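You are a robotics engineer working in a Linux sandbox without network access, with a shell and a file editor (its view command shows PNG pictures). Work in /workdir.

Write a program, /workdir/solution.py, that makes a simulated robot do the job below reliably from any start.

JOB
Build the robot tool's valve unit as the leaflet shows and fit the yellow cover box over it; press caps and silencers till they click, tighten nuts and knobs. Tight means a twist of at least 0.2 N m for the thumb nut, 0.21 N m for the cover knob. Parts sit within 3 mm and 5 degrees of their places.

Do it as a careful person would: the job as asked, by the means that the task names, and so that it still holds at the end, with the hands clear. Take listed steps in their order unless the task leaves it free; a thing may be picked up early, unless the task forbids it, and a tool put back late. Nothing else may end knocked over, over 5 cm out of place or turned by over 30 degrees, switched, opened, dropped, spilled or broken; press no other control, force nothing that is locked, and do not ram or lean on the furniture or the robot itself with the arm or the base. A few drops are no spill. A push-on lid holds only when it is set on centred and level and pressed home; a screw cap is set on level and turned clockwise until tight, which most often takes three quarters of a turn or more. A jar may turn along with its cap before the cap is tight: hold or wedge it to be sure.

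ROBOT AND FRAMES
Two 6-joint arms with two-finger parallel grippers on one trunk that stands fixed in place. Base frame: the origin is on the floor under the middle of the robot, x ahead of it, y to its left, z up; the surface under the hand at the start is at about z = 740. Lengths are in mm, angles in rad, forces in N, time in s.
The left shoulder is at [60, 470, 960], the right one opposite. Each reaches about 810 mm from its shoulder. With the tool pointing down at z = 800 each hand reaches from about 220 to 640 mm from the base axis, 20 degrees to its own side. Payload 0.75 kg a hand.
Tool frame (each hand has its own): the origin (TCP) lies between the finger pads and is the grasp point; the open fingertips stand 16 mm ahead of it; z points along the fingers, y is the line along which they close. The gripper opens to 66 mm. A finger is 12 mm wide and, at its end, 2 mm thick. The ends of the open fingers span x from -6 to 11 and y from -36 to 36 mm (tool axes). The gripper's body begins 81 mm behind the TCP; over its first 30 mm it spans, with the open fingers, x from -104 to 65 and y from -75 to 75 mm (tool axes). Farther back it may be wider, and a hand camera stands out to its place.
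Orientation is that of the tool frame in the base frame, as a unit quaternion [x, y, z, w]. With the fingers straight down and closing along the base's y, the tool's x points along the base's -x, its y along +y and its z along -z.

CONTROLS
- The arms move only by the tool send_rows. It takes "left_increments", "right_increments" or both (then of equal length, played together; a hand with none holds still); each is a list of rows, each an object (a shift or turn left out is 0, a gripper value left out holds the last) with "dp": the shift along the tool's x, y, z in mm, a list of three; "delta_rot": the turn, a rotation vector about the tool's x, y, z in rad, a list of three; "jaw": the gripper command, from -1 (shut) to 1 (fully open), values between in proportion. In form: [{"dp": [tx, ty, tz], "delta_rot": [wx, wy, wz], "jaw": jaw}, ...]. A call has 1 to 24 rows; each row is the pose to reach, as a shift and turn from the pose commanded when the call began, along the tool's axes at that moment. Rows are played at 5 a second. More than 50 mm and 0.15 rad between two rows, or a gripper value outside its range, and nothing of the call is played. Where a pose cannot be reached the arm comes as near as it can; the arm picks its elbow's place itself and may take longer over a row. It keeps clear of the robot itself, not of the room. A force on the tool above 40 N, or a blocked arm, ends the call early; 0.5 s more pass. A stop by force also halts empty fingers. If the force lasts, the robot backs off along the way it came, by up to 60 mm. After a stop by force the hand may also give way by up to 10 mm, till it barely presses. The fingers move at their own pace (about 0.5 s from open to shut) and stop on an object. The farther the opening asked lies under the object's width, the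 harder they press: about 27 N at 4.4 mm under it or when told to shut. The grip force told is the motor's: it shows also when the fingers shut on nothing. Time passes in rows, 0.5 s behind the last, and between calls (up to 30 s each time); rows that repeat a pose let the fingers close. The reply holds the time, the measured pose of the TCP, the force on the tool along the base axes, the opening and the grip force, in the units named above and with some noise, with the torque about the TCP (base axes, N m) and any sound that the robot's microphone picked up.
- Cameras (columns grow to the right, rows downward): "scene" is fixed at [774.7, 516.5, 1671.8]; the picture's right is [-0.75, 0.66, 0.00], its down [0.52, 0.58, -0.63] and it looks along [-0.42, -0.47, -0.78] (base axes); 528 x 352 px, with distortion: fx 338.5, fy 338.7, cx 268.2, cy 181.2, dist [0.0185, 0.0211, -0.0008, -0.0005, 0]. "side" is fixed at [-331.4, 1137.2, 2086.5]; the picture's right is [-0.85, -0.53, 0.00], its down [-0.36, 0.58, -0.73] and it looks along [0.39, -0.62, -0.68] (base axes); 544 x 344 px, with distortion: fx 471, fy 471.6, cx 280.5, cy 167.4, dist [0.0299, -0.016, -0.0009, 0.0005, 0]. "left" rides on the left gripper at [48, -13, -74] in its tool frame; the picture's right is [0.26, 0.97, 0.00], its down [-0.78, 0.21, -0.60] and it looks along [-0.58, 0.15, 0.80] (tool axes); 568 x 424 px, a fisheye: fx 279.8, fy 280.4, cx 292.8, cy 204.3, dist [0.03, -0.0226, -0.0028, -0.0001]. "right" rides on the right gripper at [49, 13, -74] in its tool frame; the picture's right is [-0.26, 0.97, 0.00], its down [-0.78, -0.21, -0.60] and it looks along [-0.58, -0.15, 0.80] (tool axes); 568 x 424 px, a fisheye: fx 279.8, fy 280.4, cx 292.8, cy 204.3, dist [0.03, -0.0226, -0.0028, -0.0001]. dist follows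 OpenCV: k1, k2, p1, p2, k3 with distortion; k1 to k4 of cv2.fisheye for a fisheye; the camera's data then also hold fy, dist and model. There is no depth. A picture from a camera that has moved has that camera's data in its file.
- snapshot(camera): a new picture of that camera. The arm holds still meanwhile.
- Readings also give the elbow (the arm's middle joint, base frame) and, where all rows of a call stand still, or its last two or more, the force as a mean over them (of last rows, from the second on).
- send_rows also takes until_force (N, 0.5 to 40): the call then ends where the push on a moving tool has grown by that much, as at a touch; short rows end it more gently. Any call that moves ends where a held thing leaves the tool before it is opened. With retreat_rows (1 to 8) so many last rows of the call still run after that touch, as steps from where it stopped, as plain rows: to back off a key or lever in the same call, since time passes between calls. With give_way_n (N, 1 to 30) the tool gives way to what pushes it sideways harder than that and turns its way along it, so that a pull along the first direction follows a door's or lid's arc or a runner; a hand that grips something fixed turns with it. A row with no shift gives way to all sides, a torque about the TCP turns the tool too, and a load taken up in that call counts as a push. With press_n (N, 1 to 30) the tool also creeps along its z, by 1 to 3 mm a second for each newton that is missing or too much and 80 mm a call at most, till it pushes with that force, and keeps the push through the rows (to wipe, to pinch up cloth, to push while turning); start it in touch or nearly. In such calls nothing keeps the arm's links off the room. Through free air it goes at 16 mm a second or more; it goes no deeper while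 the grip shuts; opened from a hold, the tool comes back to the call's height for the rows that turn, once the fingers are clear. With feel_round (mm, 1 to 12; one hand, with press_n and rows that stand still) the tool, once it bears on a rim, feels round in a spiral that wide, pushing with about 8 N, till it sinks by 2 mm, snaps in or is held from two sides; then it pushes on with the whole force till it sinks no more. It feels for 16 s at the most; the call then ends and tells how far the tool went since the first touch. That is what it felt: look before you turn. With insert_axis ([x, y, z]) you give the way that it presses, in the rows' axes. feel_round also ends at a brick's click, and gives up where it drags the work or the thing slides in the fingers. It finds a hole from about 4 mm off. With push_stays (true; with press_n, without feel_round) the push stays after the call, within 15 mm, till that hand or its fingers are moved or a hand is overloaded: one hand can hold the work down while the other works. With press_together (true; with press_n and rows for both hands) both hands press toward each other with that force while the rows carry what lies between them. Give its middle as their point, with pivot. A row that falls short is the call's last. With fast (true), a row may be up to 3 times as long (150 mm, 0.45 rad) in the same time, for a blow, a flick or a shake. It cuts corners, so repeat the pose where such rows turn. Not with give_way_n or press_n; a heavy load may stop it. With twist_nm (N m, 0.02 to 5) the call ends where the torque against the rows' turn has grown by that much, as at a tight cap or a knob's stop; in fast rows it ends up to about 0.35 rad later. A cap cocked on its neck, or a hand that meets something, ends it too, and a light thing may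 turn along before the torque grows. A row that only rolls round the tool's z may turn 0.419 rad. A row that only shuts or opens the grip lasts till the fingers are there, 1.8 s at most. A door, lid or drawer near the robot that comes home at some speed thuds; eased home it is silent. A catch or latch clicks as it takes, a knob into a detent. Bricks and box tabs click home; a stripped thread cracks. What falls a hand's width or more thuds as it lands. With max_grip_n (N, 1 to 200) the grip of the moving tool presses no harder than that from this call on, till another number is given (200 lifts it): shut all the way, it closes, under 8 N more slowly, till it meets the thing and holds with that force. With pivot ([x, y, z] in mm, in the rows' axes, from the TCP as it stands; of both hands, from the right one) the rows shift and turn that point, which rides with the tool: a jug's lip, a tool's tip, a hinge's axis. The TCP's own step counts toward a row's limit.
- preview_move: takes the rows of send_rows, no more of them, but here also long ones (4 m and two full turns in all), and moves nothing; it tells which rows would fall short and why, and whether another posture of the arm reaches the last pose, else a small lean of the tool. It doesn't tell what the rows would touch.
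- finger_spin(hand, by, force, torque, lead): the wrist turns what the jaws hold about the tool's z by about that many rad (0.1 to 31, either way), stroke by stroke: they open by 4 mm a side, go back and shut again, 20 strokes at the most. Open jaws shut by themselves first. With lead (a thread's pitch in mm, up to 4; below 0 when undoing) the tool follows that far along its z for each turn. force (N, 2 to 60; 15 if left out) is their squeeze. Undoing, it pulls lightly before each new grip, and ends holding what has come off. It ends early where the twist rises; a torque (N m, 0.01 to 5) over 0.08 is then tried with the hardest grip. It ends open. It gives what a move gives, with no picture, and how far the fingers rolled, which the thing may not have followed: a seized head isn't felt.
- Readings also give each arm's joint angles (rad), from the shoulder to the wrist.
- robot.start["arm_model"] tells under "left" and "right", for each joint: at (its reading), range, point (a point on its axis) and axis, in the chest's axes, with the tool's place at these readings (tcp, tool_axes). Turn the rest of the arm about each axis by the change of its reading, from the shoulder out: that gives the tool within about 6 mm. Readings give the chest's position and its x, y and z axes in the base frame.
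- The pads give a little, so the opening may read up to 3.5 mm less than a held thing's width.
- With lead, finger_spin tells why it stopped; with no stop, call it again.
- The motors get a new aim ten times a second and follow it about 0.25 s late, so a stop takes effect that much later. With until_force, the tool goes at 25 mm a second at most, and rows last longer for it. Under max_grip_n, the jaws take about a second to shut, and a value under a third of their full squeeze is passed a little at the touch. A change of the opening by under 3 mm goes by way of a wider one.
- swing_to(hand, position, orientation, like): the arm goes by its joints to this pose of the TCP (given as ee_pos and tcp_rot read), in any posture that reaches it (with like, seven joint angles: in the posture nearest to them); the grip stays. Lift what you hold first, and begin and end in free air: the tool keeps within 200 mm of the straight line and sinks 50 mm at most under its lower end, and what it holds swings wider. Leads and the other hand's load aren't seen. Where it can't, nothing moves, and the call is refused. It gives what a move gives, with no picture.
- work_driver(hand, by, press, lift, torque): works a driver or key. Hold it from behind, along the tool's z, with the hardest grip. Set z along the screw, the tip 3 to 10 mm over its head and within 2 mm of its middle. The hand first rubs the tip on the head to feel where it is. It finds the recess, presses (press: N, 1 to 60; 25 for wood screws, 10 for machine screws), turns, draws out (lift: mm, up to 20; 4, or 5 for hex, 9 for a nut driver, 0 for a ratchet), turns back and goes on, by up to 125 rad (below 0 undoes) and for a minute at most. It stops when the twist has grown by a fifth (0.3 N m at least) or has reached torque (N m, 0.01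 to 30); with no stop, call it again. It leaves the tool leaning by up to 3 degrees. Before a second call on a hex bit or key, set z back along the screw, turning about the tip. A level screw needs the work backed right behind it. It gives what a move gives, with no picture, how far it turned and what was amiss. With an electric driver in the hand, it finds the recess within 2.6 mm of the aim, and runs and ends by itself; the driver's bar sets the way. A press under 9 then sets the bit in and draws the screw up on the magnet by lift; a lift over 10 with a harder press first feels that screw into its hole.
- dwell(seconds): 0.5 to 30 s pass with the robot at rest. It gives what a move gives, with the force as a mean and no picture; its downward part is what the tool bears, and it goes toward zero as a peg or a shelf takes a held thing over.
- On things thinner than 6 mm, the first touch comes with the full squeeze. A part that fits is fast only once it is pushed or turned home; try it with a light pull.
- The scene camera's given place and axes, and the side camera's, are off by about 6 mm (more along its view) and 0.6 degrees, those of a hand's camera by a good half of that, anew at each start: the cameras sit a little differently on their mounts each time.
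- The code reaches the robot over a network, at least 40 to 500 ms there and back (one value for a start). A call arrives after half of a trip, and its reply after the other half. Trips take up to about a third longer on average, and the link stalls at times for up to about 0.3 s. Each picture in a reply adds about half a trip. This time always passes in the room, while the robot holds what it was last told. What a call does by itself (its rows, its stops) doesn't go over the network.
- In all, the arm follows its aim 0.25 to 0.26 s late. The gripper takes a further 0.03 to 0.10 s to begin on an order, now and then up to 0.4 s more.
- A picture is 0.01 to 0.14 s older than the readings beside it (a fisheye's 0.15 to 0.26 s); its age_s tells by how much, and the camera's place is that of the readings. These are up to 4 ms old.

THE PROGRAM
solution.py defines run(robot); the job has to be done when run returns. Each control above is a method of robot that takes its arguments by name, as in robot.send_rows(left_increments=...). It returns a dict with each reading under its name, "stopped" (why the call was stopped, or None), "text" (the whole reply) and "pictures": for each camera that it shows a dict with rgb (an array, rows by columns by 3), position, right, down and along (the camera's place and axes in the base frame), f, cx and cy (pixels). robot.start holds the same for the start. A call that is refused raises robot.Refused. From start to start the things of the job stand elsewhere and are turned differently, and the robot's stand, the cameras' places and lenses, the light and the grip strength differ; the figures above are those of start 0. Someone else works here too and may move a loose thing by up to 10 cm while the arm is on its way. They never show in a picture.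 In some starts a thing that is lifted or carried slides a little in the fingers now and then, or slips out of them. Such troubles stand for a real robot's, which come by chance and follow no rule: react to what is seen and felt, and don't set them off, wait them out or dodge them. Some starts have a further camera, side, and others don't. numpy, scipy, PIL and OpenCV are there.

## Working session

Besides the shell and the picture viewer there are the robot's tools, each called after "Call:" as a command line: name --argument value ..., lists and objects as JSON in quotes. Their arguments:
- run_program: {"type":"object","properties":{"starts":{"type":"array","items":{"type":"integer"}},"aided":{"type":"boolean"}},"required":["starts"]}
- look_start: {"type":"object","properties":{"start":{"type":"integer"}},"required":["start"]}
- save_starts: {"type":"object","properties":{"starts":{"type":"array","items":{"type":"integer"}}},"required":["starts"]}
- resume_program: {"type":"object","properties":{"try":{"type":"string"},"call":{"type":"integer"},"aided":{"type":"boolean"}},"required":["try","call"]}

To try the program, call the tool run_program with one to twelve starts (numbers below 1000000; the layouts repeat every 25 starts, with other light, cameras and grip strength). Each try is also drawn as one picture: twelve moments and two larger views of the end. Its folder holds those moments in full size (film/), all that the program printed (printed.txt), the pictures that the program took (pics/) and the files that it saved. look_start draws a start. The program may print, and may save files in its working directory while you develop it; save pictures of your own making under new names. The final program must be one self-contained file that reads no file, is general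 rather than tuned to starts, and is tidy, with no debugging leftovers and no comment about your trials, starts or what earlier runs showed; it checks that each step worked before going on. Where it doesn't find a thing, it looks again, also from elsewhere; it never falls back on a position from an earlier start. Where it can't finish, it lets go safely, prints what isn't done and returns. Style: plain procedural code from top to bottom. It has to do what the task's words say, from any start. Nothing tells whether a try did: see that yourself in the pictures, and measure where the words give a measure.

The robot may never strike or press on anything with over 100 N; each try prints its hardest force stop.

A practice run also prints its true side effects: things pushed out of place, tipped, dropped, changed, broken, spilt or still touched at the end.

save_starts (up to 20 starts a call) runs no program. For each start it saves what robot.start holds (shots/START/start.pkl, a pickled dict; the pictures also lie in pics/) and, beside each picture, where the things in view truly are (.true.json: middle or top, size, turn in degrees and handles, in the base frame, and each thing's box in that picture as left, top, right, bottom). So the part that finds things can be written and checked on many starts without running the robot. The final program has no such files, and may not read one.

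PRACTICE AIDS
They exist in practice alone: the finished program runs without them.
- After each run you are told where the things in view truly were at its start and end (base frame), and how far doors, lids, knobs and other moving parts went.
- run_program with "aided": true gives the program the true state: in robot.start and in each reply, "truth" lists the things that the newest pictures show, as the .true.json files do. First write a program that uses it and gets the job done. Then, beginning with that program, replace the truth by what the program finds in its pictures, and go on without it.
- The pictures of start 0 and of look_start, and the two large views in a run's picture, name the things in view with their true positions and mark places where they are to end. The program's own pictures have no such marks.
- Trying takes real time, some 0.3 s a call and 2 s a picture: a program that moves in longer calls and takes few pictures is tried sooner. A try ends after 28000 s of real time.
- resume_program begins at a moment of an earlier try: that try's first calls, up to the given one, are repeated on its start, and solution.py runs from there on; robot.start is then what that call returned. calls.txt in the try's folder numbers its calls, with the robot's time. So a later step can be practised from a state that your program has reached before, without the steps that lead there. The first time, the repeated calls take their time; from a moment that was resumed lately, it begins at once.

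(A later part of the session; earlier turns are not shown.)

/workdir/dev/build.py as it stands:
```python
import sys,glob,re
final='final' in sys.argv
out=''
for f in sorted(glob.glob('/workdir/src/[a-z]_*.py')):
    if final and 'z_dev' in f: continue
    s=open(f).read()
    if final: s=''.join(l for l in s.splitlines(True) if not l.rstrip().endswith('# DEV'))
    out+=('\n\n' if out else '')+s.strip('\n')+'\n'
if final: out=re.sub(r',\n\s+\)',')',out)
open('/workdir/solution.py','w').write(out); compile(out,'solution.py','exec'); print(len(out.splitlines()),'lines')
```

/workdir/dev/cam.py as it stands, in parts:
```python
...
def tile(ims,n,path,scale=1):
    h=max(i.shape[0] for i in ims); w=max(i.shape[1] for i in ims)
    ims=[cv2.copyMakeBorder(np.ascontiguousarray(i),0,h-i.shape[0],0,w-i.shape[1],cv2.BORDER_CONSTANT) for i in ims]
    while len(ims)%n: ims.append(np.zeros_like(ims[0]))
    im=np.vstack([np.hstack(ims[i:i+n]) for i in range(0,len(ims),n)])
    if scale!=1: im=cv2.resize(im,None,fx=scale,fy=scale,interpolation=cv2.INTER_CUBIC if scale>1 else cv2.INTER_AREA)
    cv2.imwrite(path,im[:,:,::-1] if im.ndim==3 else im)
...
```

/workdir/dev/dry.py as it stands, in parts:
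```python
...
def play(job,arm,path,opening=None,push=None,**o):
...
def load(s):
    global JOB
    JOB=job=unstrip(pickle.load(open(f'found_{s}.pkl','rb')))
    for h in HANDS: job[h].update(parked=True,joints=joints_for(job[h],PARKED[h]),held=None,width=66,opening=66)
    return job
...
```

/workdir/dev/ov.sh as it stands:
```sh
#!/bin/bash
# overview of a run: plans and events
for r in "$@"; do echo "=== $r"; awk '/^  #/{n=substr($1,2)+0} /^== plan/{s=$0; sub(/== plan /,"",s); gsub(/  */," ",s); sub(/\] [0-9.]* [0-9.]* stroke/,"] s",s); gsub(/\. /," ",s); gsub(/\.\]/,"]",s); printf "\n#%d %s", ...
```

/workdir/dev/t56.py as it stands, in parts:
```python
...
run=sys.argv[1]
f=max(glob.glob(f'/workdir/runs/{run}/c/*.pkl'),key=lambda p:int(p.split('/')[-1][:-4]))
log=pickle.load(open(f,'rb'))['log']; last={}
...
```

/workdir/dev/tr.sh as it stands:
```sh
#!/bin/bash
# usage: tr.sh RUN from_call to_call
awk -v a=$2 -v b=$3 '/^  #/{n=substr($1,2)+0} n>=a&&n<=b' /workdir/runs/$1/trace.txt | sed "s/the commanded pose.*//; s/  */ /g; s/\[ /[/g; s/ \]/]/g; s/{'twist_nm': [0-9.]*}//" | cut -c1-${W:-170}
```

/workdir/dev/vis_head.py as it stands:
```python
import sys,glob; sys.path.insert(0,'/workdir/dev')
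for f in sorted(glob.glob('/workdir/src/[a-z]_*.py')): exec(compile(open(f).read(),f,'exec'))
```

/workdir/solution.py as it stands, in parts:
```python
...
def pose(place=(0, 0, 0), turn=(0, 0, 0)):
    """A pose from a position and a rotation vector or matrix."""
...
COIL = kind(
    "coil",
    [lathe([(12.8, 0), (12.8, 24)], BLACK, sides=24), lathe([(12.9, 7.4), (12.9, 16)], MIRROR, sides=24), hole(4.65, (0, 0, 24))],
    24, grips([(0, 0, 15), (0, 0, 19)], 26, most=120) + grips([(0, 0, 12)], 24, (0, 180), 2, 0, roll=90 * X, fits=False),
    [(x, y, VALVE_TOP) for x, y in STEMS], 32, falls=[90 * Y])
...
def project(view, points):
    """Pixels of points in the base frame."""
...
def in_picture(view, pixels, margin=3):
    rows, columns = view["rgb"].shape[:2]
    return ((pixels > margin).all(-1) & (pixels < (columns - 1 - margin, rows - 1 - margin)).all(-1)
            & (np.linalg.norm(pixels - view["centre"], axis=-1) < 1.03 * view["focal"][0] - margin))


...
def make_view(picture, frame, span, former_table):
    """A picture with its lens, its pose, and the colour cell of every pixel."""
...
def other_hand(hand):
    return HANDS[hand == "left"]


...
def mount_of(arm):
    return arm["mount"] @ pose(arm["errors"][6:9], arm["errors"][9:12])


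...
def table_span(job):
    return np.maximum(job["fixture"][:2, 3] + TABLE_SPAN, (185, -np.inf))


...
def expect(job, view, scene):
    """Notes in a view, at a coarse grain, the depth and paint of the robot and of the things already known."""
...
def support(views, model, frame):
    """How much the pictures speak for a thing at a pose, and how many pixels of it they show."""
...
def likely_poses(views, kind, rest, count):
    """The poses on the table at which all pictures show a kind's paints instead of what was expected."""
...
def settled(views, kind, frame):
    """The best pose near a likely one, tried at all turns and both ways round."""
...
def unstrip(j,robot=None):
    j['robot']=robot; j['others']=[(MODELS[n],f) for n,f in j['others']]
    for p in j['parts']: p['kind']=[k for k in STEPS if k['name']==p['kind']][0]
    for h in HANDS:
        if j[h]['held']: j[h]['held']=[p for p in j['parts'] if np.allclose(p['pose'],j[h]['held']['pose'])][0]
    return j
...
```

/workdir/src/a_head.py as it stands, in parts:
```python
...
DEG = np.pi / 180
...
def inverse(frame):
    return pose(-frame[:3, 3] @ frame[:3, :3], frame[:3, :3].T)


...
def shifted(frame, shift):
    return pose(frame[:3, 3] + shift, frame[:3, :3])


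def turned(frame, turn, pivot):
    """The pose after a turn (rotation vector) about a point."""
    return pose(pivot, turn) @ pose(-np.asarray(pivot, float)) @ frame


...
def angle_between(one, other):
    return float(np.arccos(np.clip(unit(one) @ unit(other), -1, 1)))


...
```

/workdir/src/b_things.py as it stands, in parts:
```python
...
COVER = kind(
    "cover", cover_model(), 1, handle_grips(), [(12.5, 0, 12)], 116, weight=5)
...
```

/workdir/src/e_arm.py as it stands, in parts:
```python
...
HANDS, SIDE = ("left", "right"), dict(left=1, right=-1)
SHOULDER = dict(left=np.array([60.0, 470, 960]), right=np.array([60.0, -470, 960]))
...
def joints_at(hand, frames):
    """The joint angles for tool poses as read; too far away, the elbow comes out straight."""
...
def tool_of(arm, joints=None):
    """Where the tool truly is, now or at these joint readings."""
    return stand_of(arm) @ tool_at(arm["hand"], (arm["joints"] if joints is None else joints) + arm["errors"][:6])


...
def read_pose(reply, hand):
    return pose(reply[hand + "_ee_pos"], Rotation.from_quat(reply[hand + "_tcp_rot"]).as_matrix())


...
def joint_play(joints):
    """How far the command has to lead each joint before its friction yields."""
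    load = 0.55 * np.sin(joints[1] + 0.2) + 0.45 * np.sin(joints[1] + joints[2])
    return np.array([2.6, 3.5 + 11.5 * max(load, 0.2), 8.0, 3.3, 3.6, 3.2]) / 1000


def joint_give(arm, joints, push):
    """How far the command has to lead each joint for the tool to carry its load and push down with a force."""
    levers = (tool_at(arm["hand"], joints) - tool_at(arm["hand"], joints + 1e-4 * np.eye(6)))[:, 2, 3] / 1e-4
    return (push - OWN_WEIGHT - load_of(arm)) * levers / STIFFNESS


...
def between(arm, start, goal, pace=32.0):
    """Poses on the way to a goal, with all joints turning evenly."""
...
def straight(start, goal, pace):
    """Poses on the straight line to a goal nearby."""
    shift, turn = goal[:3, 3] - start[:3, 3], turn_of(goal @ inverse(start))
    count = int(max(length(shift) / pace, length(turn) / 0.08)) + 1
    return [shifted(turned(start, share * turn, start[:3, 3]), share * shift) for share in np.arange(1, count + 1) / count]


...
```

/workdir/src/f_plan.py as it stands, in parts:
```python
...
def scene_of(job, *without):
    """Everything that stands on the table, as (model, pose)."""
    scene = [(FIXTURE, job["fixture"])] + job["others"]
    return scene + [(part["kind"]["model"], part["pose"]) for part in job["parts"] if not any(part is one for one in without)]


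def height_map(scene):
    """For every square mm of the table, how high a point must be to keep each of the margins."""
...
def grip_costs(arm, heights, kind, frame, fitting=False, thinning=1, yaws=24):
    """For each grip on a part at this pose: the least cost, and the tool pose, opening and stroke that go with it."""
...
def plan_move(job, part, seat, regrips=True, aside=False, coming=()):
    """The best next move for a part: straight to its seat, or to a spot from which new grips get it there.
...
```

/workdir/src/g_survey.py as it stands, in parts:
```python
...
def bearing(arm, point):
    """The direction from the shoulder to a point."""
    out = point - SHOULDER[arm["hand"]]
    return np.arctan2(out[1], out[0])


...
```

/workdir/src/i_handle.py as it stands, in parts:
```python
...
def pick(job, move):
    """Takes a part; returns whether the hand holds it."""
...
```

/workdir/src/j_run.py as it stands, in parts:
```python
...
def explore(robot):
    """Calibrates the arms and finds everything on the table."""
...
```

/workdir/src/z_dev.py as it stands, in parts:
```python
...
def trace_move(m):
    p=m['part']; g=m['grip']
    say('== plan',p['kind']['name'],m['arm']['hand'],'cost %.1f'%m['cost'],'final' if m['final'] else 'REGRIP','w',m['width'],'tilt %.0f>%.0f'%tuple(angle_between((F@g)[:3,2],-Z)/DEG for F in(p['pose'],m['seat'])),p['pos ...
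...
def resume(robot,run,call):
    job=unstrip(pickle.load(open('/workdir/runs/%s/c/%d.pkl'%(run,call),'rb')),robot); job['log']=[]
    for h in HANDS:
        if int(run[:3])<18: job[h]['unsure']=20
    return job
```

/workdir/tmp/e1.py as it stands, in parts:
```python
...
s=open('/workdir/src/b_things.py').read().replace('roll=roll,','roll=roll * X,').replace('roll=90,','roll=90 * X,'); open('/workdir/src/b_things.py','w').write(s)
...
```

```bash
cd /workdir && cat dev/build_with.sh; ls runs/021_start304/c | sort -n | tr '\n' ' '; cat > dev/x_lift.py <<'E'

def run(robot):
    job=resume(robot,'021_start304',563)
    for h in HANDS: job[h].update(joints=joints_at(h,read_pose(robot.start,h)),width=robot.start[h+'_width'])
    arm=job['right']; part=[p for p in job['parts'] if p['kind'] is COVER][0]
    arm.update(held=part,opening=0,unsure=5.0); part.update(width=arm['width'])
    arm['command']=arm['joints']+joint_give(arm,arm['joints'],0)-joint_play(arm['joints'])*[0,1,1,0,0,0]
    S=SHOULDER['right']; T=tool_of(arm)
    play(job,arm,straight(T,shifted(T,Z*20),10))
    T=tool_of(arm); tiltdir=np.arctan2(T[1,2],T[0,2])
    R=turned(T,-Z*tiltdir,T[:3,3]); R[:3,3]=(520,-470,930)
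    play(job,arm,between(arm,T,R))
    for z in (900,1040):
      for lever in (560,590,610,630,650,670):
        G=R.copy(); G[:3,3]=(60+lever,-470,z)
        play(job,arm,straight(tool_of(arm),G,15)+[G]); a=arm['joints'].copy()
        r=play(job,arm,straight(tool_of(arm),shifted(G,Z*30),8)+[shifted(G,Z*30)])
        print(z,lever,'off',(tool_of(arm)-shifted(G,Z*30))[:3,3].round(1),'F',r['right_contact_force'],'q',arm['joints'][1:3].round(2),'dq',((arm['joints']-a)[1:3]*1000).round(),bool(r['stopped']))
        if r['stopped']: break
      play(job,arm,straight(tool_of(arm),R,20)+[R])
E
dev/build_with.sh dev/x_lift.py; python - <<'E'
import glob,pickle
for f in sorted(glob.glob('/workdir/tmp/found_*.pkl'),key=lambda s:int(s.split('_')[-1][:-4])):
    j=pickle.load(open(f,'rb')); print(f.split('_')[-1][:-4],j['fixture'][:2,3].round(),end='; ')
E
```

```text
#!/bin/bash
cd /workdir; python dev/build.py; cat $1 >> solution.py
57.pkl 75.pkl 93.pkl 114.pkl 148.pkl 198.pkl 218.pkl 236.pkl 297.pkl 441.pkl 459.pkl 479.pkl 496.pkl 513.pkl 531.pkl 564.pkl 603.pkl 684.pkl 1914 lines
0 [383. -50.]; 1 [436.  97.]; 2 [383.  51.]; 3 [428.   0.]; 4 [440.   1.]; 5 [433.  50.]; 6 [433. 102.]; 7 [ 383. -153.]; 8 [431. -51.]; 9 [ 437. -101.]; 10 [430.   1.]; 11 [ 431. -201.]; 12 [428. 103.]; 13 [482. 103.]; 14 [430.   1.]; 15 [434. -49.]; 17 [429.  -2.]; 18 [444. 104.]; 19 [432. 100.]; 20 [380.   0.]; 21 [429.  51.]; 22 [432. 102.]; 23 [434. -98.]; 24 [434. -50.]; 
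```

```bash
cd /workdir && sed -i "s/'021_start304',563/'021_start304',564/" dev/x_lift.py && dev/build_with.sh dev/x_lift.py
```

```text
1914 lines
```

Call:
resume_program --try "021_start304" --call 584

```text
start 304: the program ran to its end; ended at 1238 s after 32 calls; force stops 4, the hardest at 40 N; side effects: none; picture: runs/022_start304/film.png
truly, at the start (base frame, mm): air valve middle [311.0, 398.0, 774.0], turned 161.0 degrees; solenoid coil middle [277.0, 258.0, 752.0], turned 85.0 degrees; air valve middle [725.0, 194.0, 774.0], turned -22.0 degrees; solenoid coil middle [406.0, 504.0, 752.0], turned -8.0 degrees; air valve middle [584.0, 44.0, 751.0], turned 17.0 degrees; solenoid coil middle [600.0, 135.0, 752.0], turned -60.0 degrees; blanking block middle [329.0, 218.0, 758.0], turned -153.0 degrees; clamp bar middle [398.0, 293.0, 756.0], turned -88.0 degrees; yellow cover middle [403.0, -350.0, 815.0], turned 4.0 degrees; coil cap middle [447.0, 170.0, 746.0], turned 157.0 degrees; coil cap middle [291.0, 56.0, 746.0], turned 118.0 degrees; coil cap middle [290.0, -28.0, 746.0], turned -130.0 degrees; thumb nut middle [239.0, -6.0, 747.0], turned 90.0 degrees; exhaust silencer middle [607.0, 254.0, 759.0], turned 179.0 degrees; cover knob middle [447.0, -210.0, 749.0], turned -15.0 degrees; thumb nut middle [614.0, -75.0, 747.0], turned 97.0 degrees
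truly, at the end (base frame, mm): air valve middle [432.0, 48.0, 814.0], turned -91.0 degrees; solenoid coil middle [277.0, 258.0, 752.0], turned 85.0 degrees; air valve middle [432.0, 16.0, 814.0], turned -90.0 degrees; solenoid coil middle [406.0, 504.0, 752.0], turned -8.0 degrees; air valve middle [432.0, -48.0, 814.0], turned -90.0 degrees; solenoid coil middle [600.0, 135.0, 752.0], turned -60.0 degrees; blanking block middle [432.0, -16.0, 798.0], turned -90.0 degrees; clamp bar middle [417.0, 1.0, 820.0], turned 90.0 degrees; yellow cover middle [403.0, -350.0, 815.0], turned 4.0 degrees; coil cap middle [471.0, 247.0, 746.0], turned 126.0 degrees; coil cap middle [291.0, 56.0, 746.0], turned 118.0 degrees; coil cap middle [290.0, -28.0, 746.0], turned -130.0 degrees; thumb nut middle [471.0, 189.0, 747.0], turned 108.0 degrees; exhaust silencer middle [483.0, 32.0, 797.0], turned -166.0 degrees; cover knob middle [447.0, -210.0, 749.0], turned -15.0 degrees; thumb nut middle [416.0, -76.0, 836.0], turned 54.0 degrees
900 560 off [1.7 0.  1.6] F [0.5, -0.1, -8.0] q [0.34 1.82] dq [-53. -32.] False
900 590 off [ 0.4 -0.4 -2.2] F [1.0, -0.3, -8.3] q [0.43 1.68] dq [-42. -26.] False
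900 610 off [ 0.1  0.7 -1.8] F [1.2, 0.3, -8.4] q [0.49 1.59] dq [-41. -35.] False
900 630 off [-0.2  0.2 -3.1] F [2.4, 0.3, -8.8] q [0.55 1.49] dq [-39. -30.] False
900 650 off [-0.   0.5 -1.6] F [4.1, -0.5, -7.8] q [0.61 1.37] dq [-37. -34.] False
900 670 off [ 1.   0.3 -1.8] F [2.1, -0.3, -7.5] q [0.68 1.24] dq [-31. -45.] False
1040 560 off [ 0.9  0.9 -1.3] F [2.2, -0.2, -7.0] q [0.17 1.57] dq [-18. -58.] False
1040 590 off [ 0.7  0.1 -1.5] F [1.5, -0.5, -5.5] q [0.28 1.42] dq [-14. -78.] False
1040 610 off [-0.1 -0.2 -2.5] F [3.0, -0.2, -5.9] q [0.35 1.32] dq [-11. -76.] False
1040 630 off [-0.4 -0.3 -2.2] F [2.7, -0.2, -6.4] q [0.42 1.21] dq [ -6. -82.] False
1040 650 off [-1.4 -1.5 -0.1] F [-9.6, -0.8, -4.6] q [0.5  1.08] dq [ -5. -94.] False
1040 670 off [-0.5  0.1  0.4] F [-19.9, 0.0, -5.2] q [0.59 0.92] dq [   5. -101.] False
```

```bash
cd /workdir && cat > dev/x_lift.py <<'E'

def run(robot):
    job=explore(robot)
    part=[p for p in job['parts'] if p['kind'] is COVER][0]
    m=plan_move(job,part,COVER['seats'][0]); trace_move(m); arm=m['arm']; print(pick(job,m))
    T=tool_of(arm); play(job,arm,straight(T,shifted(T,Z*20),10))
    T=tool_of(arm); tiltdir=np.arctan2(T[1,2],T[0,2]); print('tilt',angle_between(T[:3,2],-Z)/DEG)
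    R=turned(T,-Z*tiltdir,T[:3,3]); R[:3,3]=(520,-470,930)
    play(job,arm,between(arm,T,R))
    for z,extra in ((905,0),(1040,0),(920,15)):
      for lever in (560,590,610,625,640,655,670):
        G=turned(R,-Y*extra*DEG,R[:3,3]); G[:3,3]=(60+lever,-470,z)
        play(job,arm,straight(tool_of(arm),G,15)+[G]); a=arm['joints'].copy()
        r=play(job,arm,straight(tool_of(arm),shifted(G,Z*30),8)+[shifted(G,Z*30)])
        print(z,lever,'off',(tool_of(arm)-shifted(G,Z*30))[:3,3].round(1),'F',r['right_contact_force'],'q',arm['joints'][1:3].round(2),'dq',((arm['joints']-a)[1:3]*1000).round(),bool(r['stopped']))
        if r['stopped'] or (tool_of(arm)-G)[2,3]<10: break
      play(job,arm,straight(tool_of(arm),R,20)+[R]); print('back',(tool_of(arm)-R)[:3,3].round())
E
dev/build_with.sh dev/x_lift.py
```

```text
1914 lines
```

Call:
run_program --starts '[300]'

```text
start 300: the program ran to its end; ended at 167 s after 76 calls; force stops 7, the hardest at 40 N; side effects: cover box is still touched; picture: runs/023_start300/film.png
truly, at the start (base frame, mm): air valve middle [545.0, -11.0, 774.0], turned -130.0 degrees; solenoid coil middle [209.0, 3.0, 752.0], turned 105.0 degrees; air valve middle [367.0, 374.0, 774.0], turned -144.0 degrees; solenoid coil middle [223.0, 234.0, 752.0], turned -164.0 degrees; air valve middle [613.0, 276.0, 774.0], turned 99.0 degrees; solenoid coil middle [343.0, 482.0, 752.0], turned -179.0 degrees; blanking block middle [569.0, 144.0, 758.0], turned 178.0 degrees; clamp bar middle [283.0, 192.0, 756.0], turned -97.0 degrees; yellow cover middle [327.0, -505.0, 815.0], turned -174.0 degrees; coil cap middle [366.0, 122.0, 746.0], turned 164.0 degrees; coil cap middle [220.0, -119.0, 746.0], turned -138.0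 degrees; coil cap middle [217.0, -56.0, 746.0], turned -119.0 degrees; thumb nut middle [264.0, 43.0, 747.0], turned 176.0 degrees; exhaust silencer middle [312.0, 346.0, 759.0], turned 125.0 degrees; cover knob middle [510.0, -334.0, 749.0], turned 81.0 degrees; thumb nut middle [426.0, -303.0, 747.0], turned -157.0 degrees
truly, at the end (base frame, mm): air valve middle [545.0, -11.0, 774.0], turned -130.0 degrees; solenoid coil middle [209.0, 3.0, 752.0], turned 105.0 degrees; air valve middle [367.0, 374.0, 774.0], turned -144.0 degrees; solenoid coil middle [223.0, 234.0, 752.0], turned -164.0 degrees; air valve middle [613.0, 276.0, 774.0], turned 99.0 degrees; solenoid coil middle [343.0, 482.0, 752.0], turned -179.0 degrees; blanking block middle [569.0, 144.0, 758.0], turned 178.0 degrees; clamp bar middle [283.0, 192.0, 756.0], turned -97.0 degrees; yellow cover middle [668.0, -471.0, 815.0], turned 179.0 degrees; coil cap middle [366.0, 122.0, 746.0], turned 164.0 degrees; coil cap middle [220.0, -119.0, 746.0], turned -138.0 degrees; coil cap middle [217.0, -56.0, 746.0], turned -119.0 degrees; thumb nut middle [264.0, 43.0, 747.0], turned 176.0 degrees; exhaust silencer middle [312.0, 346.0, 759.0], turned 125.0 degrees; cover knob middle [510.0, -334.0, 749.0], turned 81.0 degrees; thumb nut middle [426.0, -303.0, 747.0], turned -157.0 degrees
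True
tilt 30.076664258014038
905 560 off [ 1.4 -1.8 -5.4] F [3.2, 0.3, -14.9] q [0.43 1.49] dq [-18. -59.] False
905 590 off [-0.2  0.2 -5.3] F [3.1, -0.2, -13.4] q [0.53 1.32] dq [-28. -30.] False
905 610 off [-0.1 -1.  -5. ] F [3.2, 0.3, -14.3] q [0.6  1.21] dq [-16. -52.] False
905 625 off [ 0.4 -0.9 -5.1] F [2.5, -0.5, -12.8] q [0.66 1.09] dq [-11. -59.] False
905 640 off [-1.5 -0.6 -6. ] F [8.1, 0.4, -12.1] q [0.71 1.01] dq [-16. -47.] False
905 655 off [ 0.6 -0.5 -2.6] F [2.5, 0.3, -14.3] q [0.8  0.83] dq [  3. -93.] False
905 670 off [ 0.5 -0.7 -6.4] F [2.8, -1.0, -12.7] q [0.89 0.68] dq [  2. -67.] False
back [203.  -1. -17.]
1040 560 off [  96.2   -0.8 -174.9] F [-17.8, 0.5, -5.9] q [0.88 0.79] dq [1. 5.] True
back [186.  -1. -47.]
920 560 off [ 71.2  -1.1 -70. ] F [-20.8, -0.3, -3.4] q [0.73 1.15] dq [-33.  71.] True
back [152.  -1. -50.]
```

```bash
cd /workdir && W=200 dev/tr.sh 023_start300 66 76 | sed 's/stopped in row \([0-9]*\).*limit at/STOP \1/' | cut -c1-150; sed -n 1,60p dev/dry.py
```

```text
 #66 t=152 r 3 <module>/run [715.2 -469.9 907.9] off [0.2 0.1 2.9] 0.4 deg F [-17. 1. -4.] Tz 0.03 w 11.5 g 32.6 
 #67 t=154 r 5 <module>/run [715.6 -470.5 932.4] off [0.6 -0.5 -2.6] 0.5 deg F [2. 0. -14.] Tz -0.01 w 11.5 g 31.4 
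 #68 t=155 r 4 <module>/run [731.5 -470.1 910.6] off [1.5 -0.1 5.6] 0.5 deg F [-28. 0. -6.] Tz 0.02 w 11.5 g 32.4 
 #69 t=157 r 5 <module>/run [730.5 -470.7 928.6] off [0.5 -0.7 -6.4] 0.2 deg F [3. -1. -13.] Tz 0.02 w 11.5 g 31.9 
 #70 t=158 r 12 <module>/run [723.5 -470.8 913.3] off [203.5 -0.8 -16.7] 1.6 deg F [-27. 1. -6.] Tz -0.03 w 11.3 g 32.0 STOP 2 40 N (t
 #71 t=160 r 13 <module>/run [717.7 -471.4 898.] off [97.7 -1.4 -142.] 3.4 deg F [-25. 1. -6.] Tz -0.03 w 11.2 g 32.2 STOP 3 40 N (the
 #72 t=161 r 24 <module>/run [716.2 -470.8 895.1] off [96.2 -0.8 -174.9] 3.8 deg F [-18. 0. -6.] Tz -0.01 w 11.2 g 31.9 STOP 3 40 N (t
 #73 t=162 r 11 <module>/run [705.9 -471. 883.] off [185.9 -1. -47.] 4.5 deg F [-25. 0. -4.] Tz -0.02 w 11.0 g 31.7 STOP 3 40 N (the r
 #74 t=164 r 8 <module>/run [696.1 -471.3 880.1] off [76.1 -1.3 -39.9] 16.3 deg F [-21. 0. -2.] Tz -0.04 w 9.4 g 31.7 STOP 3 40 N (the
 #75 t=165 r 14 <module>/run [691.2 -471.1 880.] off [71.2 -1.1 -70.] 14.9 deg F [-21. -0. -3.] Tz 0.01 w 9.4 g 31.8 STOP 3 40 N (the 
 #76 t=166 r 10 <module>/run [671.5 -471. 880.] off [151.5 -1. -50.] 0.2 deg F [-20. 1. -2.] Tz -0.02 w 9.4 g 32.2 STOP 3 40 N (the re
import sys,os,pickle,time,numpy as np
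sys.path.insert(0,'/workdir'); os.chdir('/workdir/tmp')
import solution as S
from solution import *
ONLY=os.environ.get('ONLY'); out=[]
def play(job,arm,path,opening=None,push=None,**o):
    s=S.slack(arm,np.array(path)).min()
    if s<-0.02: out.append('OOR%.2f:%s'%(s,sys._getframe(1).f_code.co_name))
    j=S.joints_for(arm,np.array(path))
    if arm['held'] and arm['held']['kind'] is COVER:
        t=max(angle_between((p@arm['held']['in_hand'])[:3,2],Z) for p in path)/DEG
        if t>8: out.append('swing%.0f'%t)
        job['elbow']=min(job.get('elbow',9),j[:,2].min())
    arm['joints']=arm['command']=np.clip(j[-1],JOINT_LOW,JOINT_HIGH)
    if opening is not None: arm['opening']=arm['width']=opening
    return dict(short=False,stopped=None,text='snap')
def set_fingers(job,arm,o): arm['opening']=o; arm['width']=o or job['mv']['width']
def sight_held(job,view,arm): arm['held']['pose']=tool_of(arm)@arm['held']['in_hand']
def trace_move(m):
    m['arm']['_']=0; JOB['mv']=m; p=m['part']; g=m['grip']
    out.append('| %s%s %s%.0f>%.0f%s(%.1f)'%(p['kind']['name'][-4:],'L' if p['pose'][2,2]<.9 else '',m['arm']['hand'][0],angle_between((p['pose']@g)[:3,2],-Z)/DEG,angle_between((m['seat']@g)[:3,2],-Z)/DEG,('s%.0f'%(m['stroke']/DEG) if m['stroke'] else '') if m['final'] else '@%d,%d'%tuple(m['seat'][:2,3]),m['cost']))
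def say(*a):
    if 'no route' in str(a[0]): out.append('NOROUTE:'+sys._getframe(2).f_code.co_name)
def screw_down(job,part,limit): part['tight']=True
for k,v in dict(play=play,set_fingers=set_fingers,sight_held=sight_held,trace_move=trace_move,say=say,screw_down=screw_down,look=lambda *a:None,sight_part=lambda *a:True,fixture_shift=lambda *a:np.eye(4),sits_right=lambda *a:True,start_thread=lambda *a:True,push_in=lambda *a:True,checkpoint=lambda j:0).items(): setattr(S,k,v)
def load(s):
    global JOB
    JOB=job=unstrip(pickle.load(open(f'found_{s}.pkl','rb')))
    for h in HANDS: job[h].update(parked=True,joints=joints_for(job[h],PARKED[h]),held=None,width=66,opening=66)
    return job
if __name__=='__main__':
  for s in map(int,sys.argv[1:]):
    job=load(s); t0=time.time(); out.clear()
    for k in STEPS:
        if ONLY and not any(o in k['name'] for o in ONLY.split(',')):
            for p,seat in zip([p for p in job['parts'] if p['kind'] is k],k['seats']):
                if STEPS.index(k)<max(i for i,q in enumerate(STEPS) if any(o in q['name'] for o in ONLY.split(','))): p.update(pose=job['fixture']@seat,placed=True)
            continue
        if not ONLY or k is COVER:
            for m,seat in S.clearing_moves(job,k):
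                if np.isfinite(m['cost']): S.make_move(job,m,seat)
                else: out.append('NOASIDE')
        for seat in k['seats']:
            if not S.install(job,k,seat): out.append('FAILED '+k['name'])
    txt=' '.join(out).split('| ')
    if not ONLY: txt=[t for t in txt if any(c in t for c in('@','NO','OOR','FAIL','swing')) or t and float(t.split('(')[1].split(')')[0])>5]
    print(s,job['fixture'][:2,3].round(),'| '.join(txt),'elbow %.2f'%job.get('elbow',0),'%.0fs'%(time.time()-t0),flush=True)
```

```bash
cd /workdir && cat > dev/x_lift.py <<'E'

def run(robot):
    job=explore(robot); arm=job['right']; S=SHOULDER['right']
    part=[p for p in job['parts'] if p['kind'] is COVER][0]
    def take(tilt):
        k=dict(COVER,weight=0); c=grip_costs(arm,height_map(scene_of(job,part)),k,part['pose'])
        d=c['tool'][:,:3,2]; b=bearing(arm,part['pose'][:3,3])
        want=np.array([np.cos(b)*np.sin(tilt*DEG),np.sin(b)*np.sin(tilt*DEG),-np.cos(tilt*DEG)])
        g=np.argmin(np.where(np.isfinite(c['cost']),np.linalg.norm(d-want,axis=1),9))
        m=dict(arm=arm,part=part,grip=inverse(part['pose'])@c['tool'][g],width=11,opening=27)
        print('take',pick(job,m),'tilt %.0f'%(c['lean'][g]/DEG))
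    take(45)
    T=tool_of(arm); tiltdir=np.arctan2(T[1,2],T[0,2])
    R=turned(T,-Z*tiltdir,T[:3,3]); R[:3,3]=(560,-470,1040)
    play(job,arm,between(arm,T,R))
    for z,levers in ((1040,(580,610,630,645)),(905,(580,600,615,630,640,650,660,670,680,690))):
      for lever in levers:
        G=R.copy(); G[:3,3]=(60+lever,-470,z)
        r0=play(job,arm,straight(tool_of(arm),G,15)+[G]); a=arm['joints'].copy()
        path=list(tool_of(arm,np.linspace(a,a-[0,0.05,0,0,0,0],5)[1:]))
        r=play(job,arm,path+path[-1:],push=0)
        print(z,lever,bool(r0['stopped']),'at',(tool_of(arm,a)-G)[:3,3].round(),'F',r['right_contact_force'],'q',a[1:3].round(2),'dq',((arm['joints']-a)[1:3]*1000).round(),bool(r['stopped']))
        if r['stopped'] or (arm['joints']-a)[1]>-0.015: break
      if z>1000: play(job,arm,straight(tool_of(arm),R,20)+[R]); print('back',(tool_of(arm)-R)[:3,3].round())
E
dev/build_with.sh dev/x_lift.py
```

```text
1914 lines
```

Call:
run_program --starts '[316]'

```text
start 316: the program ran to its end; ended at 164 s after 75 calls; force stops 1, the hardest at 40 N; side effects: cover box is still touched; cover box does not stay where it was left; picture: runs/024_start316/film.png
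truly, at the start (base frame, mm): air valve middle [365.0, 357.0, 774.0], turned -180.0 degrees; solenoid coil middle [243.0, 402.0, 752.0], turned -101.0 degrees; air valve middle [595.0, 104.0, 774.0], turned 97.0 degrees; solenoid coil middle [319.0, 451.0, 752.0], turned -131.0 degrees; air valve middle [644.0, 306.0, 774.0], turned 11.0 degrees; solenoid coil middle [265.0, 118.0, 752.0], turned -90.0 degrees; blanking block middle [417.0, 278.0, 758.0], turned -157.0 degrees; clamp bar middle [283.0, 264.0, 756.0], turned -100.0 degrees; yellow cover middle [505.0, -454.0, 815.0], turned 128.0 degrees; coil cap middle [447.0, 193.0, 746.0], turned 131.0 degrees; coil cap middle [400.0, 433.0, 746.0], turned 5.0 degrees; coil cap middle [233.0, 2.0, 746.0], turned 177.0 degrees; thumb nut middle [439.0, -230.0, 747.0], turned -140.0 degrees; exhaust silencer middle [604.0, 250.0, 759.0], turned 20.0 degrees; cover knob middle [597.0, 34.0, 749.0], turned 158.0 degrees; thumb nut middle [342.0, -193.0, 747.0], turned 171.0 degrees
truly, at the end (base frame, mm): air valve middle [365.0, 357.0, 774.0], turned -180.0 degrees; solenoid coil middle [243.0, 402.0, 752.0], turned -101.0 degrees; air valve middle [595.0, 104.0, 774.0], turned 97.0 degrees; solenoid coil middle [319.0, 451.0, 752.0], turned -131.0 degrees; air valve middle [644.0, 306.0, 774.0], turned 11.0 degrees; solenoid coil middle [265.0, 118.0, 752.0], turned -90.0 degrees; blanking block middle [417.0, 278.0, 758.0], turned -157.0 degrees; clamp bar middle [283.0, 264.0, 756.0], turned -100.0 degrees; yellow cover middle [711.0, -467.0, 836.0], turned 133.0 degrees; coil cap middle [447.0, 193.0, 746.0], turned 131.0 degrees; coil cap middle [400.0, 433.0, 746.0], turned 5.0 degrees; coil cap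 middle [233.0, 2.0, 746.0], turned 177.0 degrees; thumb nut middle [439.0, -230.0, 747.0], turned -140.0 degrees; exhaust silencer middle [604.0, 250.0, 759.0], turned 20.0 degrees; cover knob middle [597.0, 34.0, 749.0], turned 158.0 degrees; thumb nut middle [342.0, -193.0, 747.0], turned 171.0 degrees
take True tilt 36
1040 580 False at [-1.  1.  4.] F [14.3, 0.2, -5.4] q [0.36 1.26] dq [-45.   1.] False
1040 610 False at [-0. -1.  2.] F [15.0, 0.1, -5.2] q [0.48 1.08] dq [-37.  -3.] False
1040 630 False at [0. 1. 1.] F [22.7, 0.9, -1.6] q [0.58 0.91] dq [-42.   4.] False
1040 645 False at [-1. -1.  1.] F [21.2, 0.6, -2.6] q [0.65 0.8 ] dq [-33. -13.] False
back [ 2.  1. -5.]
905 580 False at [-1. -1.  5.] F [6.4, -0.7, -14.2] q [0.47 1.54] dq [-42.   0.] False
905 600 False at [ 0. -1.  2.] F [10.1, 0.3, -11.1] q [0.54 1.43] dq [-39.  -2.] False
905 615 False at [-1.  0.  1.] F [11.5, 1.2, -11.2] q [0.59 1.35] dq [-39.  -4.] False
905 630 False at [-0. -1.  1.] F [7.5, 1.0, -12.8] q [0.65 1.25] dq [-37.  -1.] False
905 640 False at [ 1. -1.  1.] F [7.1, 0.5, -12.7] q [0.68 1.18] dq [-33.  -6.] False
905 650 False at [ 0. -0.  1.] F [-10.5, -0.4, -3.1] q [0.72 1.11] dq [-4. -8.] True
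```

```bash
cd /workdir && grep -E "^part (coil|knob)" runs/021_start302/trace.txt; tail -12 runs/021_start302/trace.txt | cut -c1-200; ls dev | tr '\n' ' '; for r in runs/021_*; do echo $r $(grep -E "^part " $r/trace.txt | awk '{for(i=1;i<=NF;i++) if($i=="mean") print $2":"$(i+1)}' | sort -t: -k2 -n | head -3); done; G="SLIP|LOST" dev/ov.sh $(ls runs | grep 021_)
```

```text
part knob            [230.1 -54.9 749. ] yaw 10  mean 2.81 area 3087 [('coil', 6983), ('coil', 6215)]
part knob            [ 364.3 -127.1  749. ] yaw 15  mean 2.24 area 2853 [('coil', 5091), ('coil', 4553)]
part coil            [354.2 313.  752. ] yaw 0  mean 1.75 area 2484 [('coil', 2760)]
part coil            [681.9 325.7 752. ] yaw 0  mean 1.43 area 1395 [('coil', 1171)]
part coil            [ 237.6 -281.5  753.3] yaw -105 LYING mean 0.84 area 2034 [('coil', 1657)]
  #383 t=865 l  5 push_in/lower [394.4  68.8 866.9] off [-0.7 -0.7 -1.7] 0.5 deg F [ 5. -4.  6.] Tz -0.1 w 25.0 g 32.9   
   left [-0.71 -0.67 24.33]
  #384 t=866 l  7 push_in/lower [394.6  69.2 844.4] off [-0.5 -0.2  1.8] 0.3 deg F [ 2. -4. 12.] Tz -0.11 w 25.0 g 32.9   
   left [-0.52 -0.23  1.82]
  #385 t=868 l  1 put/let_go/set_fingers [394.1  69.4 844.3] off [-1.  -0.   1.7] 0.5 deg F [-4.  3. -1.] Tz 0.06 w 36.1 g 0.1   
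  #386 t=870 l  3 let_go/rise [395.3  69.3 877.2] off [ 1.2 -0.2 -2.1] 0.3 deg F [ 1. -1. -8.] Tz 0.11 w 36.1 g 0.1   
  #387 picture 55 left
   fixture 0.64 305 [-0.62  1.05  1.62 -0.07 -0.09 -0.02] [0.46 0.32 0.43 0.13 0.12 0.09]
   fit coil 0.87 39 [-0.26  0.29  0.77 -0.44  0.03 -0.05] [0.29 0.65 0.75 1.81 1.5  4.97]
CHECKPOINT 387 cpu 92 real 1187
  #388 t=876 l 22 run/travel [ 288.1  500.  1012.9] off [-1.9 -0.   2.9] 0.3 deg F [9. 1. 2.] Tz 0.01 w 65.9 g 0.1   
  #389 t=878 r  2 run/travel [ 289.4 -500.2 1009.7] off [-0.6 -0.2 -0.3] 0.3 deg F [ 6. -2.  1.] Tz 0.02 w 65.8 g 0.0   
__pycache__ build.py build_with.sh cam.py cmp.py data.py drop_test.py dry.py ed.py fake.py jl.py jq.py lib.py map.py ov.sh plot.py sheet.py sol_exp1.py t1.py t10.py t11.py t12.py t13.py t14.py t15.py t16.py t17.py t18.py t19.py t2.py t20.py t21.py t22.py t23.py t24.py t25.py t26.py t27.py t28.py t29.py t3.py t30.py t31.py t32.py t33.py t34.py t35.py t36.py t37.py t38.py t39.py t4.py t40.py t41.py t42.py t43.py t44.py t45.py t46.py t47.py t48.py t49.py t5.py t50.py t51.py t52.py t53.py t54.py t55.py t56.py t57.py t58.py t59.py t6.py t60.py t61.py t7.py t70.py t71.py t72.py t73.py t74.py t75.py t8.py t9.py tq.py tq2.py tr.sh vis.py vis_head.py x_lift.py runs/021_start300 valve:1.51 coil:1.87 coil:2.05
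runs/021_start301 coil:1.74 coil:1.92 coil:2.04
runs/021_start302 coil:0.84 coil:1.43 coil:1.75
runs/021_start303 coil:0.96 coil:1.60 coil:1.99
runs/021_start304 valve:1.46 coil:1.67 coil:1.75
runs/021_start306 valve:1.78 coil:1.86 coil:1.91
runs/021_start308 coil:1.57 valve:1.64 coil:1.78
runs/021_start313 coil:1.48 coil:1.68 valve:1.72
runs/021_start314 coil:1.75 coil:1.84 coil:1.85
runs/021_start316 coil:1.52 coil:1.74 valve:1.81
runs/021_start318 coil:1.24 knob:1.46 coil:1.59
runs/021_start323 coil:1.64 coil:1.78 coil:2.14
=== 021_start300
#127 valve left cost 7.9 REGRIP w 54 tilt 16>16 [615 275 740] [230 90 740] s 0 SLIPPED LOST
#408 coil left cost 0.9 final w 26 tilt 8>8 [344 481 740] [397 -2 816] s 0 LOST
=== 021_start301
=== 021_start302
#185 thumb nut left cost 3.1 final w 26 tilt 16>16 [526 75 740] [367 127 824] s 330 LOST
=== 021_start303
=== 021_start304
=== 021_start306
=== 021_start308
#248 thumb nut right cost 7.4 final w 26 tilt 16>16 [ 557 -225 740] [417 26 824] s 120 LOST
=== 021_start313
#185 thumb nut left cost 3.3 final w 26 tilt 16>16 [370 -74 740] [465 178 824] s 315 LOST
#764 knob right cost 17.1 REGRIP w 28.6 tilt 36>36 [524 9 884] [330 -70 740] s 0 STOP SLIPPED LOST
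=== 021_start314
#442 cap left cost 3.2 final w 18 tilt 24>24 [566 128 740] [444 -47 840] s 0 LOST
=== 021_start316
#46 silencer left cost 1.2 final w 15 tilt 16>16 [621 426 740] [486 32 778] s 0 STOP SLIPPED LOST
#62 silencer left cost 0.9 final w 15 tilt 16>16 [607 250 740] [486 32 778] s 0 STOP SLIPPED LOST
=== 021_start318
=== 021_start323
```

```bash
cd /workdir && cat dev/t61.py | head -30; cat dev/sheet.py; W=200 dev/tr.sh 021_start316 46 75 | sed 's/stopped in row \([0-9]*\).*limit at/STOP \1/' | grep -v "fit \|support" | cut -c1-150
```

```text
exec(open('/workdir/dev/vis_head.py').read())
from cam import tile
os.chdir('/workdir/tmp'); ims=[]
for a in sys.argv[1:]:
    run,n=a.split(':'); n=int(n)
    d=pickle.load(open(f'/workdir/runs/{run}/v/{n:03d}.pkl','rb')); job=unstrip(d['job']); arm=job[d['hand']]
    v=make_view(d['picture'],d['pose'],table_span(job),arm['table']); v.update(joints=d['joints'],hand=d['hand'],width=d['width'])
    part=arm['held']; T=own_fingers(job,v)[1]; F0=T@part['as_taken']
    sight_held(job,v,arm); F1=part['pose']
    c=project(v,carry(F0,part['kind']['middle'])).astype(int); R=int(os.environ.get('R',60)); K=360/(2*R)
    x0,y0=max(c[0]-R,0),max(c[1]-R,0)
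    im=cv2.resize(d['picture']['rgb'][y0:y0+2*R,x0:x0+2*R],None,fx=K,fy=K,interpolation=cv2.INTER_CUBIC)
    for F,col,m,ar in((F0,(255,0,255),part['kind']['model'],[own_fingers(job,v)]),(F1,(0,255,0),part['kind']['model'],[own_fingers(job,v)]),(T,(0,255,255),own_fingers(job,v)[0],[])):
        e=outline(v,m,F,ar,2.0)
        for u in (project(v,carry(F,e['points']))-(x0,y0)+.5)*K-.5: cv2.circle(im,tuple(np.round(u).astype(int).tolist()),1,col,-1)
    ims.append(im)
tile(ims,3,'/workdir/tmp/a.png',1); print(open('trace.txt').read())
import sys,cv2,pickle,os,numpy as np
sys.path.insert(0,'/workdir/dev'); from cam import tile
run=sys.argv[1]; ims=[]; crop=os.environ.get('CROP')
for a in sys.argv[2:]:
    r=run
    if ':' in a: r,a=a.split(':')
    for n in (range(int(a.split('-')[0]),int(a.split('-')[1])+1) if '-' in a else [int(a)]):
        f=f'/workdir/runs/{r}/v/{n:03d}'
        if not os.path.exists(f+'.pkl'): continue
        im=cv2.imread(f+'.png')[:,:,::-1] if os.path.exists(f+'.png') and not os.environ.get('RAW') else pickle.load(open(f+'.pkl','rb'))['picture']['rgb']
        im=(255*(im/255.)**.75).astype(np.uint8)
        if crop: x0,y0,x1,y1=map(int,crop.split(',')); im=im[y0:y1,x0:x1]
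        im=np.ascontiguousarray(im); cv2.putText(im,str(n),(4,16),0,.55,(255,255,0),2); ims.append(im)
n=int(os.environ.get('N',3)); tile(ims,n,'/workdir/tmp/a.png',float(os.environ.get('K',1)))
 #46 picture 21 right
fixture 0.8293518821753207 359 [0.01 0.09 0.8 -0.03 -0.28 0.06]
base 0.26203428669033546
fitting [93.49 300. -0.63]
fitting [261.3 22.51 8.29]
fixture [435.42 -0.24] 0.02439545129480608
left [0.2 -0.3 -0.11 -0.59 0.37 1.58 0.98 -1.26 4.1 -0. 0.43 0.04 2.1 -0.01 -0.48 -0.17 0.44]
right [-0.2 -0.26 -0.1 0.54 -0.99 3.41 0.18 2.36 -6.71 -0.37 -0.25 -0.05 -2.1 0.01 -0.03 0.12 0.42]
part cover [507.8 -454. 813.9] yaw -142 mean 2.63 area 82233 [('cover', 204642)]
part clamp bar [285.9 263.4 756.4] yaw 170 mean 2.58 area 7749 [('clamp bar', 15986)]
part blanking block [419.8 277.3 757.8] yaw 113 mean 3.13 area 5319 []
part valve [598. 103.3 774.] yaw -173 mean 2.23 area 4905 []
part valve [367.5 357. 774.] yaw -90 mean 2.29 area 3843 []
part valve [646.8 305. 774.] yaw 104 mean 1.81 area 4536 [('valve', 4555), ('valve', 4583)]
part thumb nut [442.3 -230.1 747.5] yaw 0 mean 2.94 area 1755 [('silencer', 1268)]
part thumb nut [345. -192.6 747.5] yaw -0 mean 2.95 area 1674 [('silencer', 1079)]
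part silencer [606.5 249.9 758.5] yaw 0 mean 2.95 area 1134 []
part cap [450.5 193.5 746.] yaw 0 mean 3.19 area 963 []
part silencer [620.9 425.6 758.5] yaw -0 mean 2.84 area 1044 [('silencer', 1076)]
part cap [235.8 1.3 746.] yaw 0 mean 3.04 area 909 []
part cap [403. 432.3 746.] yaw 0 mean 3.00 area 810 []
part coil [267.9 117.2 752.] yaw -0 mean 1.85 area 3105 [('coil', 4700), ('knob', 5072)]
part knob [289.8 -209.5 749.] yaw 19 mean 2.39 area 2367 [('coil', 4194), ('coil', 3767)]
part knob [601. 33.3 749.] yaw -18 mean 2.20 area 2493 [('coil', 3893), ('coil', 3821)]
part coil [321.5 450.5 752.] yaw -0 mean 1.52 area 1557 [('coil', 1727)]
part coil [244.9 401.6 752.] yaw 0 mean 1.74 area 1215 [('coil', 1773)]
parts 18
CHECKPOINT 46 cpu 35 real 254
== plan silencer left cost 1.2 final w 15 tilt 16>16 [621. 426. 740.] [486. 32. 778.] 31.0 25.0 stroke 0
 #47 t=122 r 18 travel/travel [286.6 -497.8 1010.4] off [-3.4 2.2 0.4] 0.4 deg F [8. -0. 3.] Tz -0.05 w 66.2 g 0.1 
 #48 t=126 l 15 pick/travel [621.4 424.6 812.] off [0.6 -1. 0.8] 0.3 deg F [-13. 1. 3.] Tz 0.02 w 66.0 g 0.1 
 #49 picture 22 left
 #50 t=128 l 5 pick/come_down [617.4 426. 795.5] off [-2.5 0.3 -1.4] 0.5 deg F [-3. 1. 5.] Tz 0.0 w 31.1 g 0.1 
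 #51 t=130 l 4 pick/come_down [621.9 424.9 798.9] off [1.9 -0.8 2.] 0.6 deg F [2. 0. 5.] Tz 0.05 w 31.1 g 0.1 
 #52 t=131 l 4 pick/come_down [619.7 425.5 797.1] off [-0.3 -0.2 0.2] 0.2 deg F [2. 0. 4.] Tz 0.02 w 31.1 g 0.1 
 #53 t=133 l 4 make_move/pick [620.2 426.3 775.1] off [0.3 0.6 0.] 0.1 deg F [0. -0. 4.] Tz 0.06 w 31.1 g 0.0 
 #54 t=134 l 1 ke_move/pick/set_fingers [620.3 426.4 774.7] off [0.4 0.7 -0.4] 0.1 deg F [4. -1. 5.] Tz 0.01 w 13.7 g 24.2 
 #55 t=135 l 3 pick/rise [620.5 426.8 801.5] off [0.1 0.4 -3.2] 0.4 deg F [2. -0. -9.] Tz -0.02 w 13.7 g 25.1 
 #56 t=138 l 23 put/travel [623. 421.9 875.9] off [137.2 390.2 29.5] 15.7 deg F [16. -1. -1.] Tz 0.0 w 0.0 g 20.1 stopped in row 8 (left hand): the he
 SLIPPED
 LOST silencer
 #57 t=140 l 6 search/travel [573.8 409.6 996.4] off [-1.3 -4. 15.7] 2.0 deg F [3. 0. -6.] Tz 0.04 w 65.7 g 0.1 
 #58 picture 23 left
 #59 t=143 l 7 search/travel [578.5 442.2 984.4] off [-0.1 0.3 3.7] 0.2 deg F [-19. 1. -5.] Tz 0.05 w 65.7 g 0.0 
 #60 picture 24 left
 #61 t=147 l 12 search/travel [587.8 388.1 981.8] off [-0.3 -0.1 1.1] 0.3 deg F [-5. 1. 0.] Tz -0.02 w 65.7 g 0.1 
 #62 picture 25 left
== plan silencer left cost 0.9 final w 15 tilt 16>16 [607. 250. 740.] [486. 32. 778.] 31.0 25.0 stroke 0
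 #63 t=152 l 14 pick/travel [606.9 249. 812.8] off [0.5 -1. 1.6] 0.4 deg F [1. -1. 5.] Tz -0.08 w 65.7 g 0.1 
 #64 picture 26 left
 #65 t=155 l 5 pick/come_down [605.2 252.2 797.] off [0.1 1.8 -0.2] 0.1 deg F [1. -0. 5.] Tz 0.01 w 30.6 g 0.1 
 #66 t=156 l 4 pick/come_down [606.8 250.9 798.5] off [1.7 0.5 1.3] 0.2 deg F [2. -0. 5.] Tz -0.04 w 30.6 g 0.1 
 #67 t=158 l 4 pick/come_down [605.5 252. 795.7] off [0.4 1.6 -1.5] 0.2 deg F [4. -1. 3.] Tz 0.03 w 30.6 g 0.0 
 #68 t=160 l 4 pick/come_down [606.8 250.4 798.3] off [1.7 -0. 1.1] 0.2 deg F [-4. 2. 4.] Tz -0.01 w 30.6 g 0.2 
 #69 t=161 l 4 pick/come_down [605.9 251.1 796.5] off [0.8 0.7 -0.7] 0.3 deg F [-0. 0. 3.] Tz 0.04 w 30.6 g 0.1 
 #70 t=163 l 4 make_move/pick [605.7 250.1 776.9] off [0.6 -0.3 1.5] 0.4 deg F [1. -0. 4.] Tz -0.05 w 30.6 g 0.1 
 #71 t=164 l 1 ke_move/pick/set_fingers [605.3 249.8 776.1] off [0.2 -0.6 0.7] 0.2 deg F [-9. 2. 5.] Tz -0.02 w 13.8 g 25.3 
 #72 t=165 l 3 pick/rise [605.1 249.9 803.6] off [-0.2 0.1 -2.5] 0.3 deg F [3. -1. -8.] Tz 0.02 w 15.2 g 0.1 
 #73 t=166 l 17 put/travel [605.4 249.4 806.3] off [119.2 217.7 -41.6] 15.4 deg F [-1. 0. 3.] Tz -0.04 w 0.0 g 19.2 stopped in row 1 (left hand): the 
 SLIPPED
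 LOST silencer
 #74 t=169 l 9 search/travel [556.8 255.7 991.3] off [-0.2 0.1 10.6] 1.5 deg F [0. 0. -6.] Tz -0.01 w 65.7 g 0.2 
 #75 picture 27 left
```

```bash
cd /workdir && cat > dev/rf.py <<'E'
# re-run the finding on a run's survey pictures
import sys,os,pickle,glob,time; sys.path.insert(0,'/workdir'); sys.path.insert(0,'/workdir/dev'); os.chdir('/workdir/tmp')
import solution as S
from solution import *
np.set_printoptions(precision=2,suppress=True,linewidth=200)
def load_view(run,n,job):
    d=pickle.load(open(f'/workdir/runs/{run}/v/{n:03d}.pkl','rb')); arm=job[d['hand']]
    v=make_view(d['picture'],tool_of(arm,d['joints'])@mount_of(arm),table_span(job),d['job'][d['hand']]['table'])
    v.update(joints=d['joints'],hand=d['hand'],width=d['width'],other_joints=d['job'][other_hand(d['hand'])]['joints'],k=n); return v
def load(run):
    f=min(glob.glob(f'/workdir/runs/{run}/c/*.pkl'),key=lambda p:int(p.split('/')[-1][:-4]))
    job=unstrip(pickle.load(open(f,'rb'))); views=[load_view(run,n,job) for n in range(job['npic']+1)]
    return job,views
def crops(views,p,R=30,K=3,most=12):
    from cam import tile
    ims=[]
    for v in views:
        u=project(v,np.array(p,float))
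        if in_picture(v,u,0):
            im=cv2.getRectSubPix(v['rgb'],(2*R,2*R),tuple(u.tolist())); im=cv2.resize((255*(im/255.)**.75).astype(np.uint8),None,fx=K,fy=K,interpolation=cv2.INTER_CUBIC)
            cv2.putText(im,str(v['k']),(4,16),0,.55,(255,255,0),2); ims.append(im)
    return ims[:most]
E
python - <<'E'
exec(open('/workdir/dev/rf.py').read())
from cam import tile
job,views=load('021_start302')
ims=crops(views,(676,413,752),most=7); ims+=[ims[0]*0]*(7-len(ims))+crops(views,(237,-281,753),most=7)
tile(ims,7,'/workdir/tmp/a.png',1)
job['parts']=[p for p in job['parts'] if p['pose'][2,2]>.9]
for v in views: expect(job,v,scene_of(job))
for F in (pose((676,413,740)),): 
    s=settled(views,COIL,F); print(s['total'],s['area'],s['pose'][:3,3],[v['k'] for v in s['views']],[support([v],COIL['model'],s['pose']) for v in s['views']])
print([F[:3,3] for F in likely_poses(views,COIL,np.eye(4),7)])
E
```

```text
1174.295 1107.0 [675.2 416.  740. ] [9, 11, 1, 2, 4, 6] [{'total': np.float32(305.09024), 'area': 207.0}, {'total': np.float32(108.84327), 'area': 189.0}, {'total': np.float32(196.8469), 'area': 189.0}, {'total': np.float32(132.93694), 'area': 171.0}, {'total': np.float32(135.5308), 'area': 198.0}, {'total': np.float32(295.04684), 'area': 153.0}]
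[array([673.14, 412.4 , 740.  ]), array([ 241.14, -363.6 ,  740.  ]), array([ 229.14, -339.6 ,  740.  ]), array([ 233.14, -315.6 ,  740.  ]), array([ 237.14, -291.6 ,  740.  ]), array([ 209.14, -307.6 ,  740.  ]), array([ 237.14, -267.6 ,  740.  ])]
```

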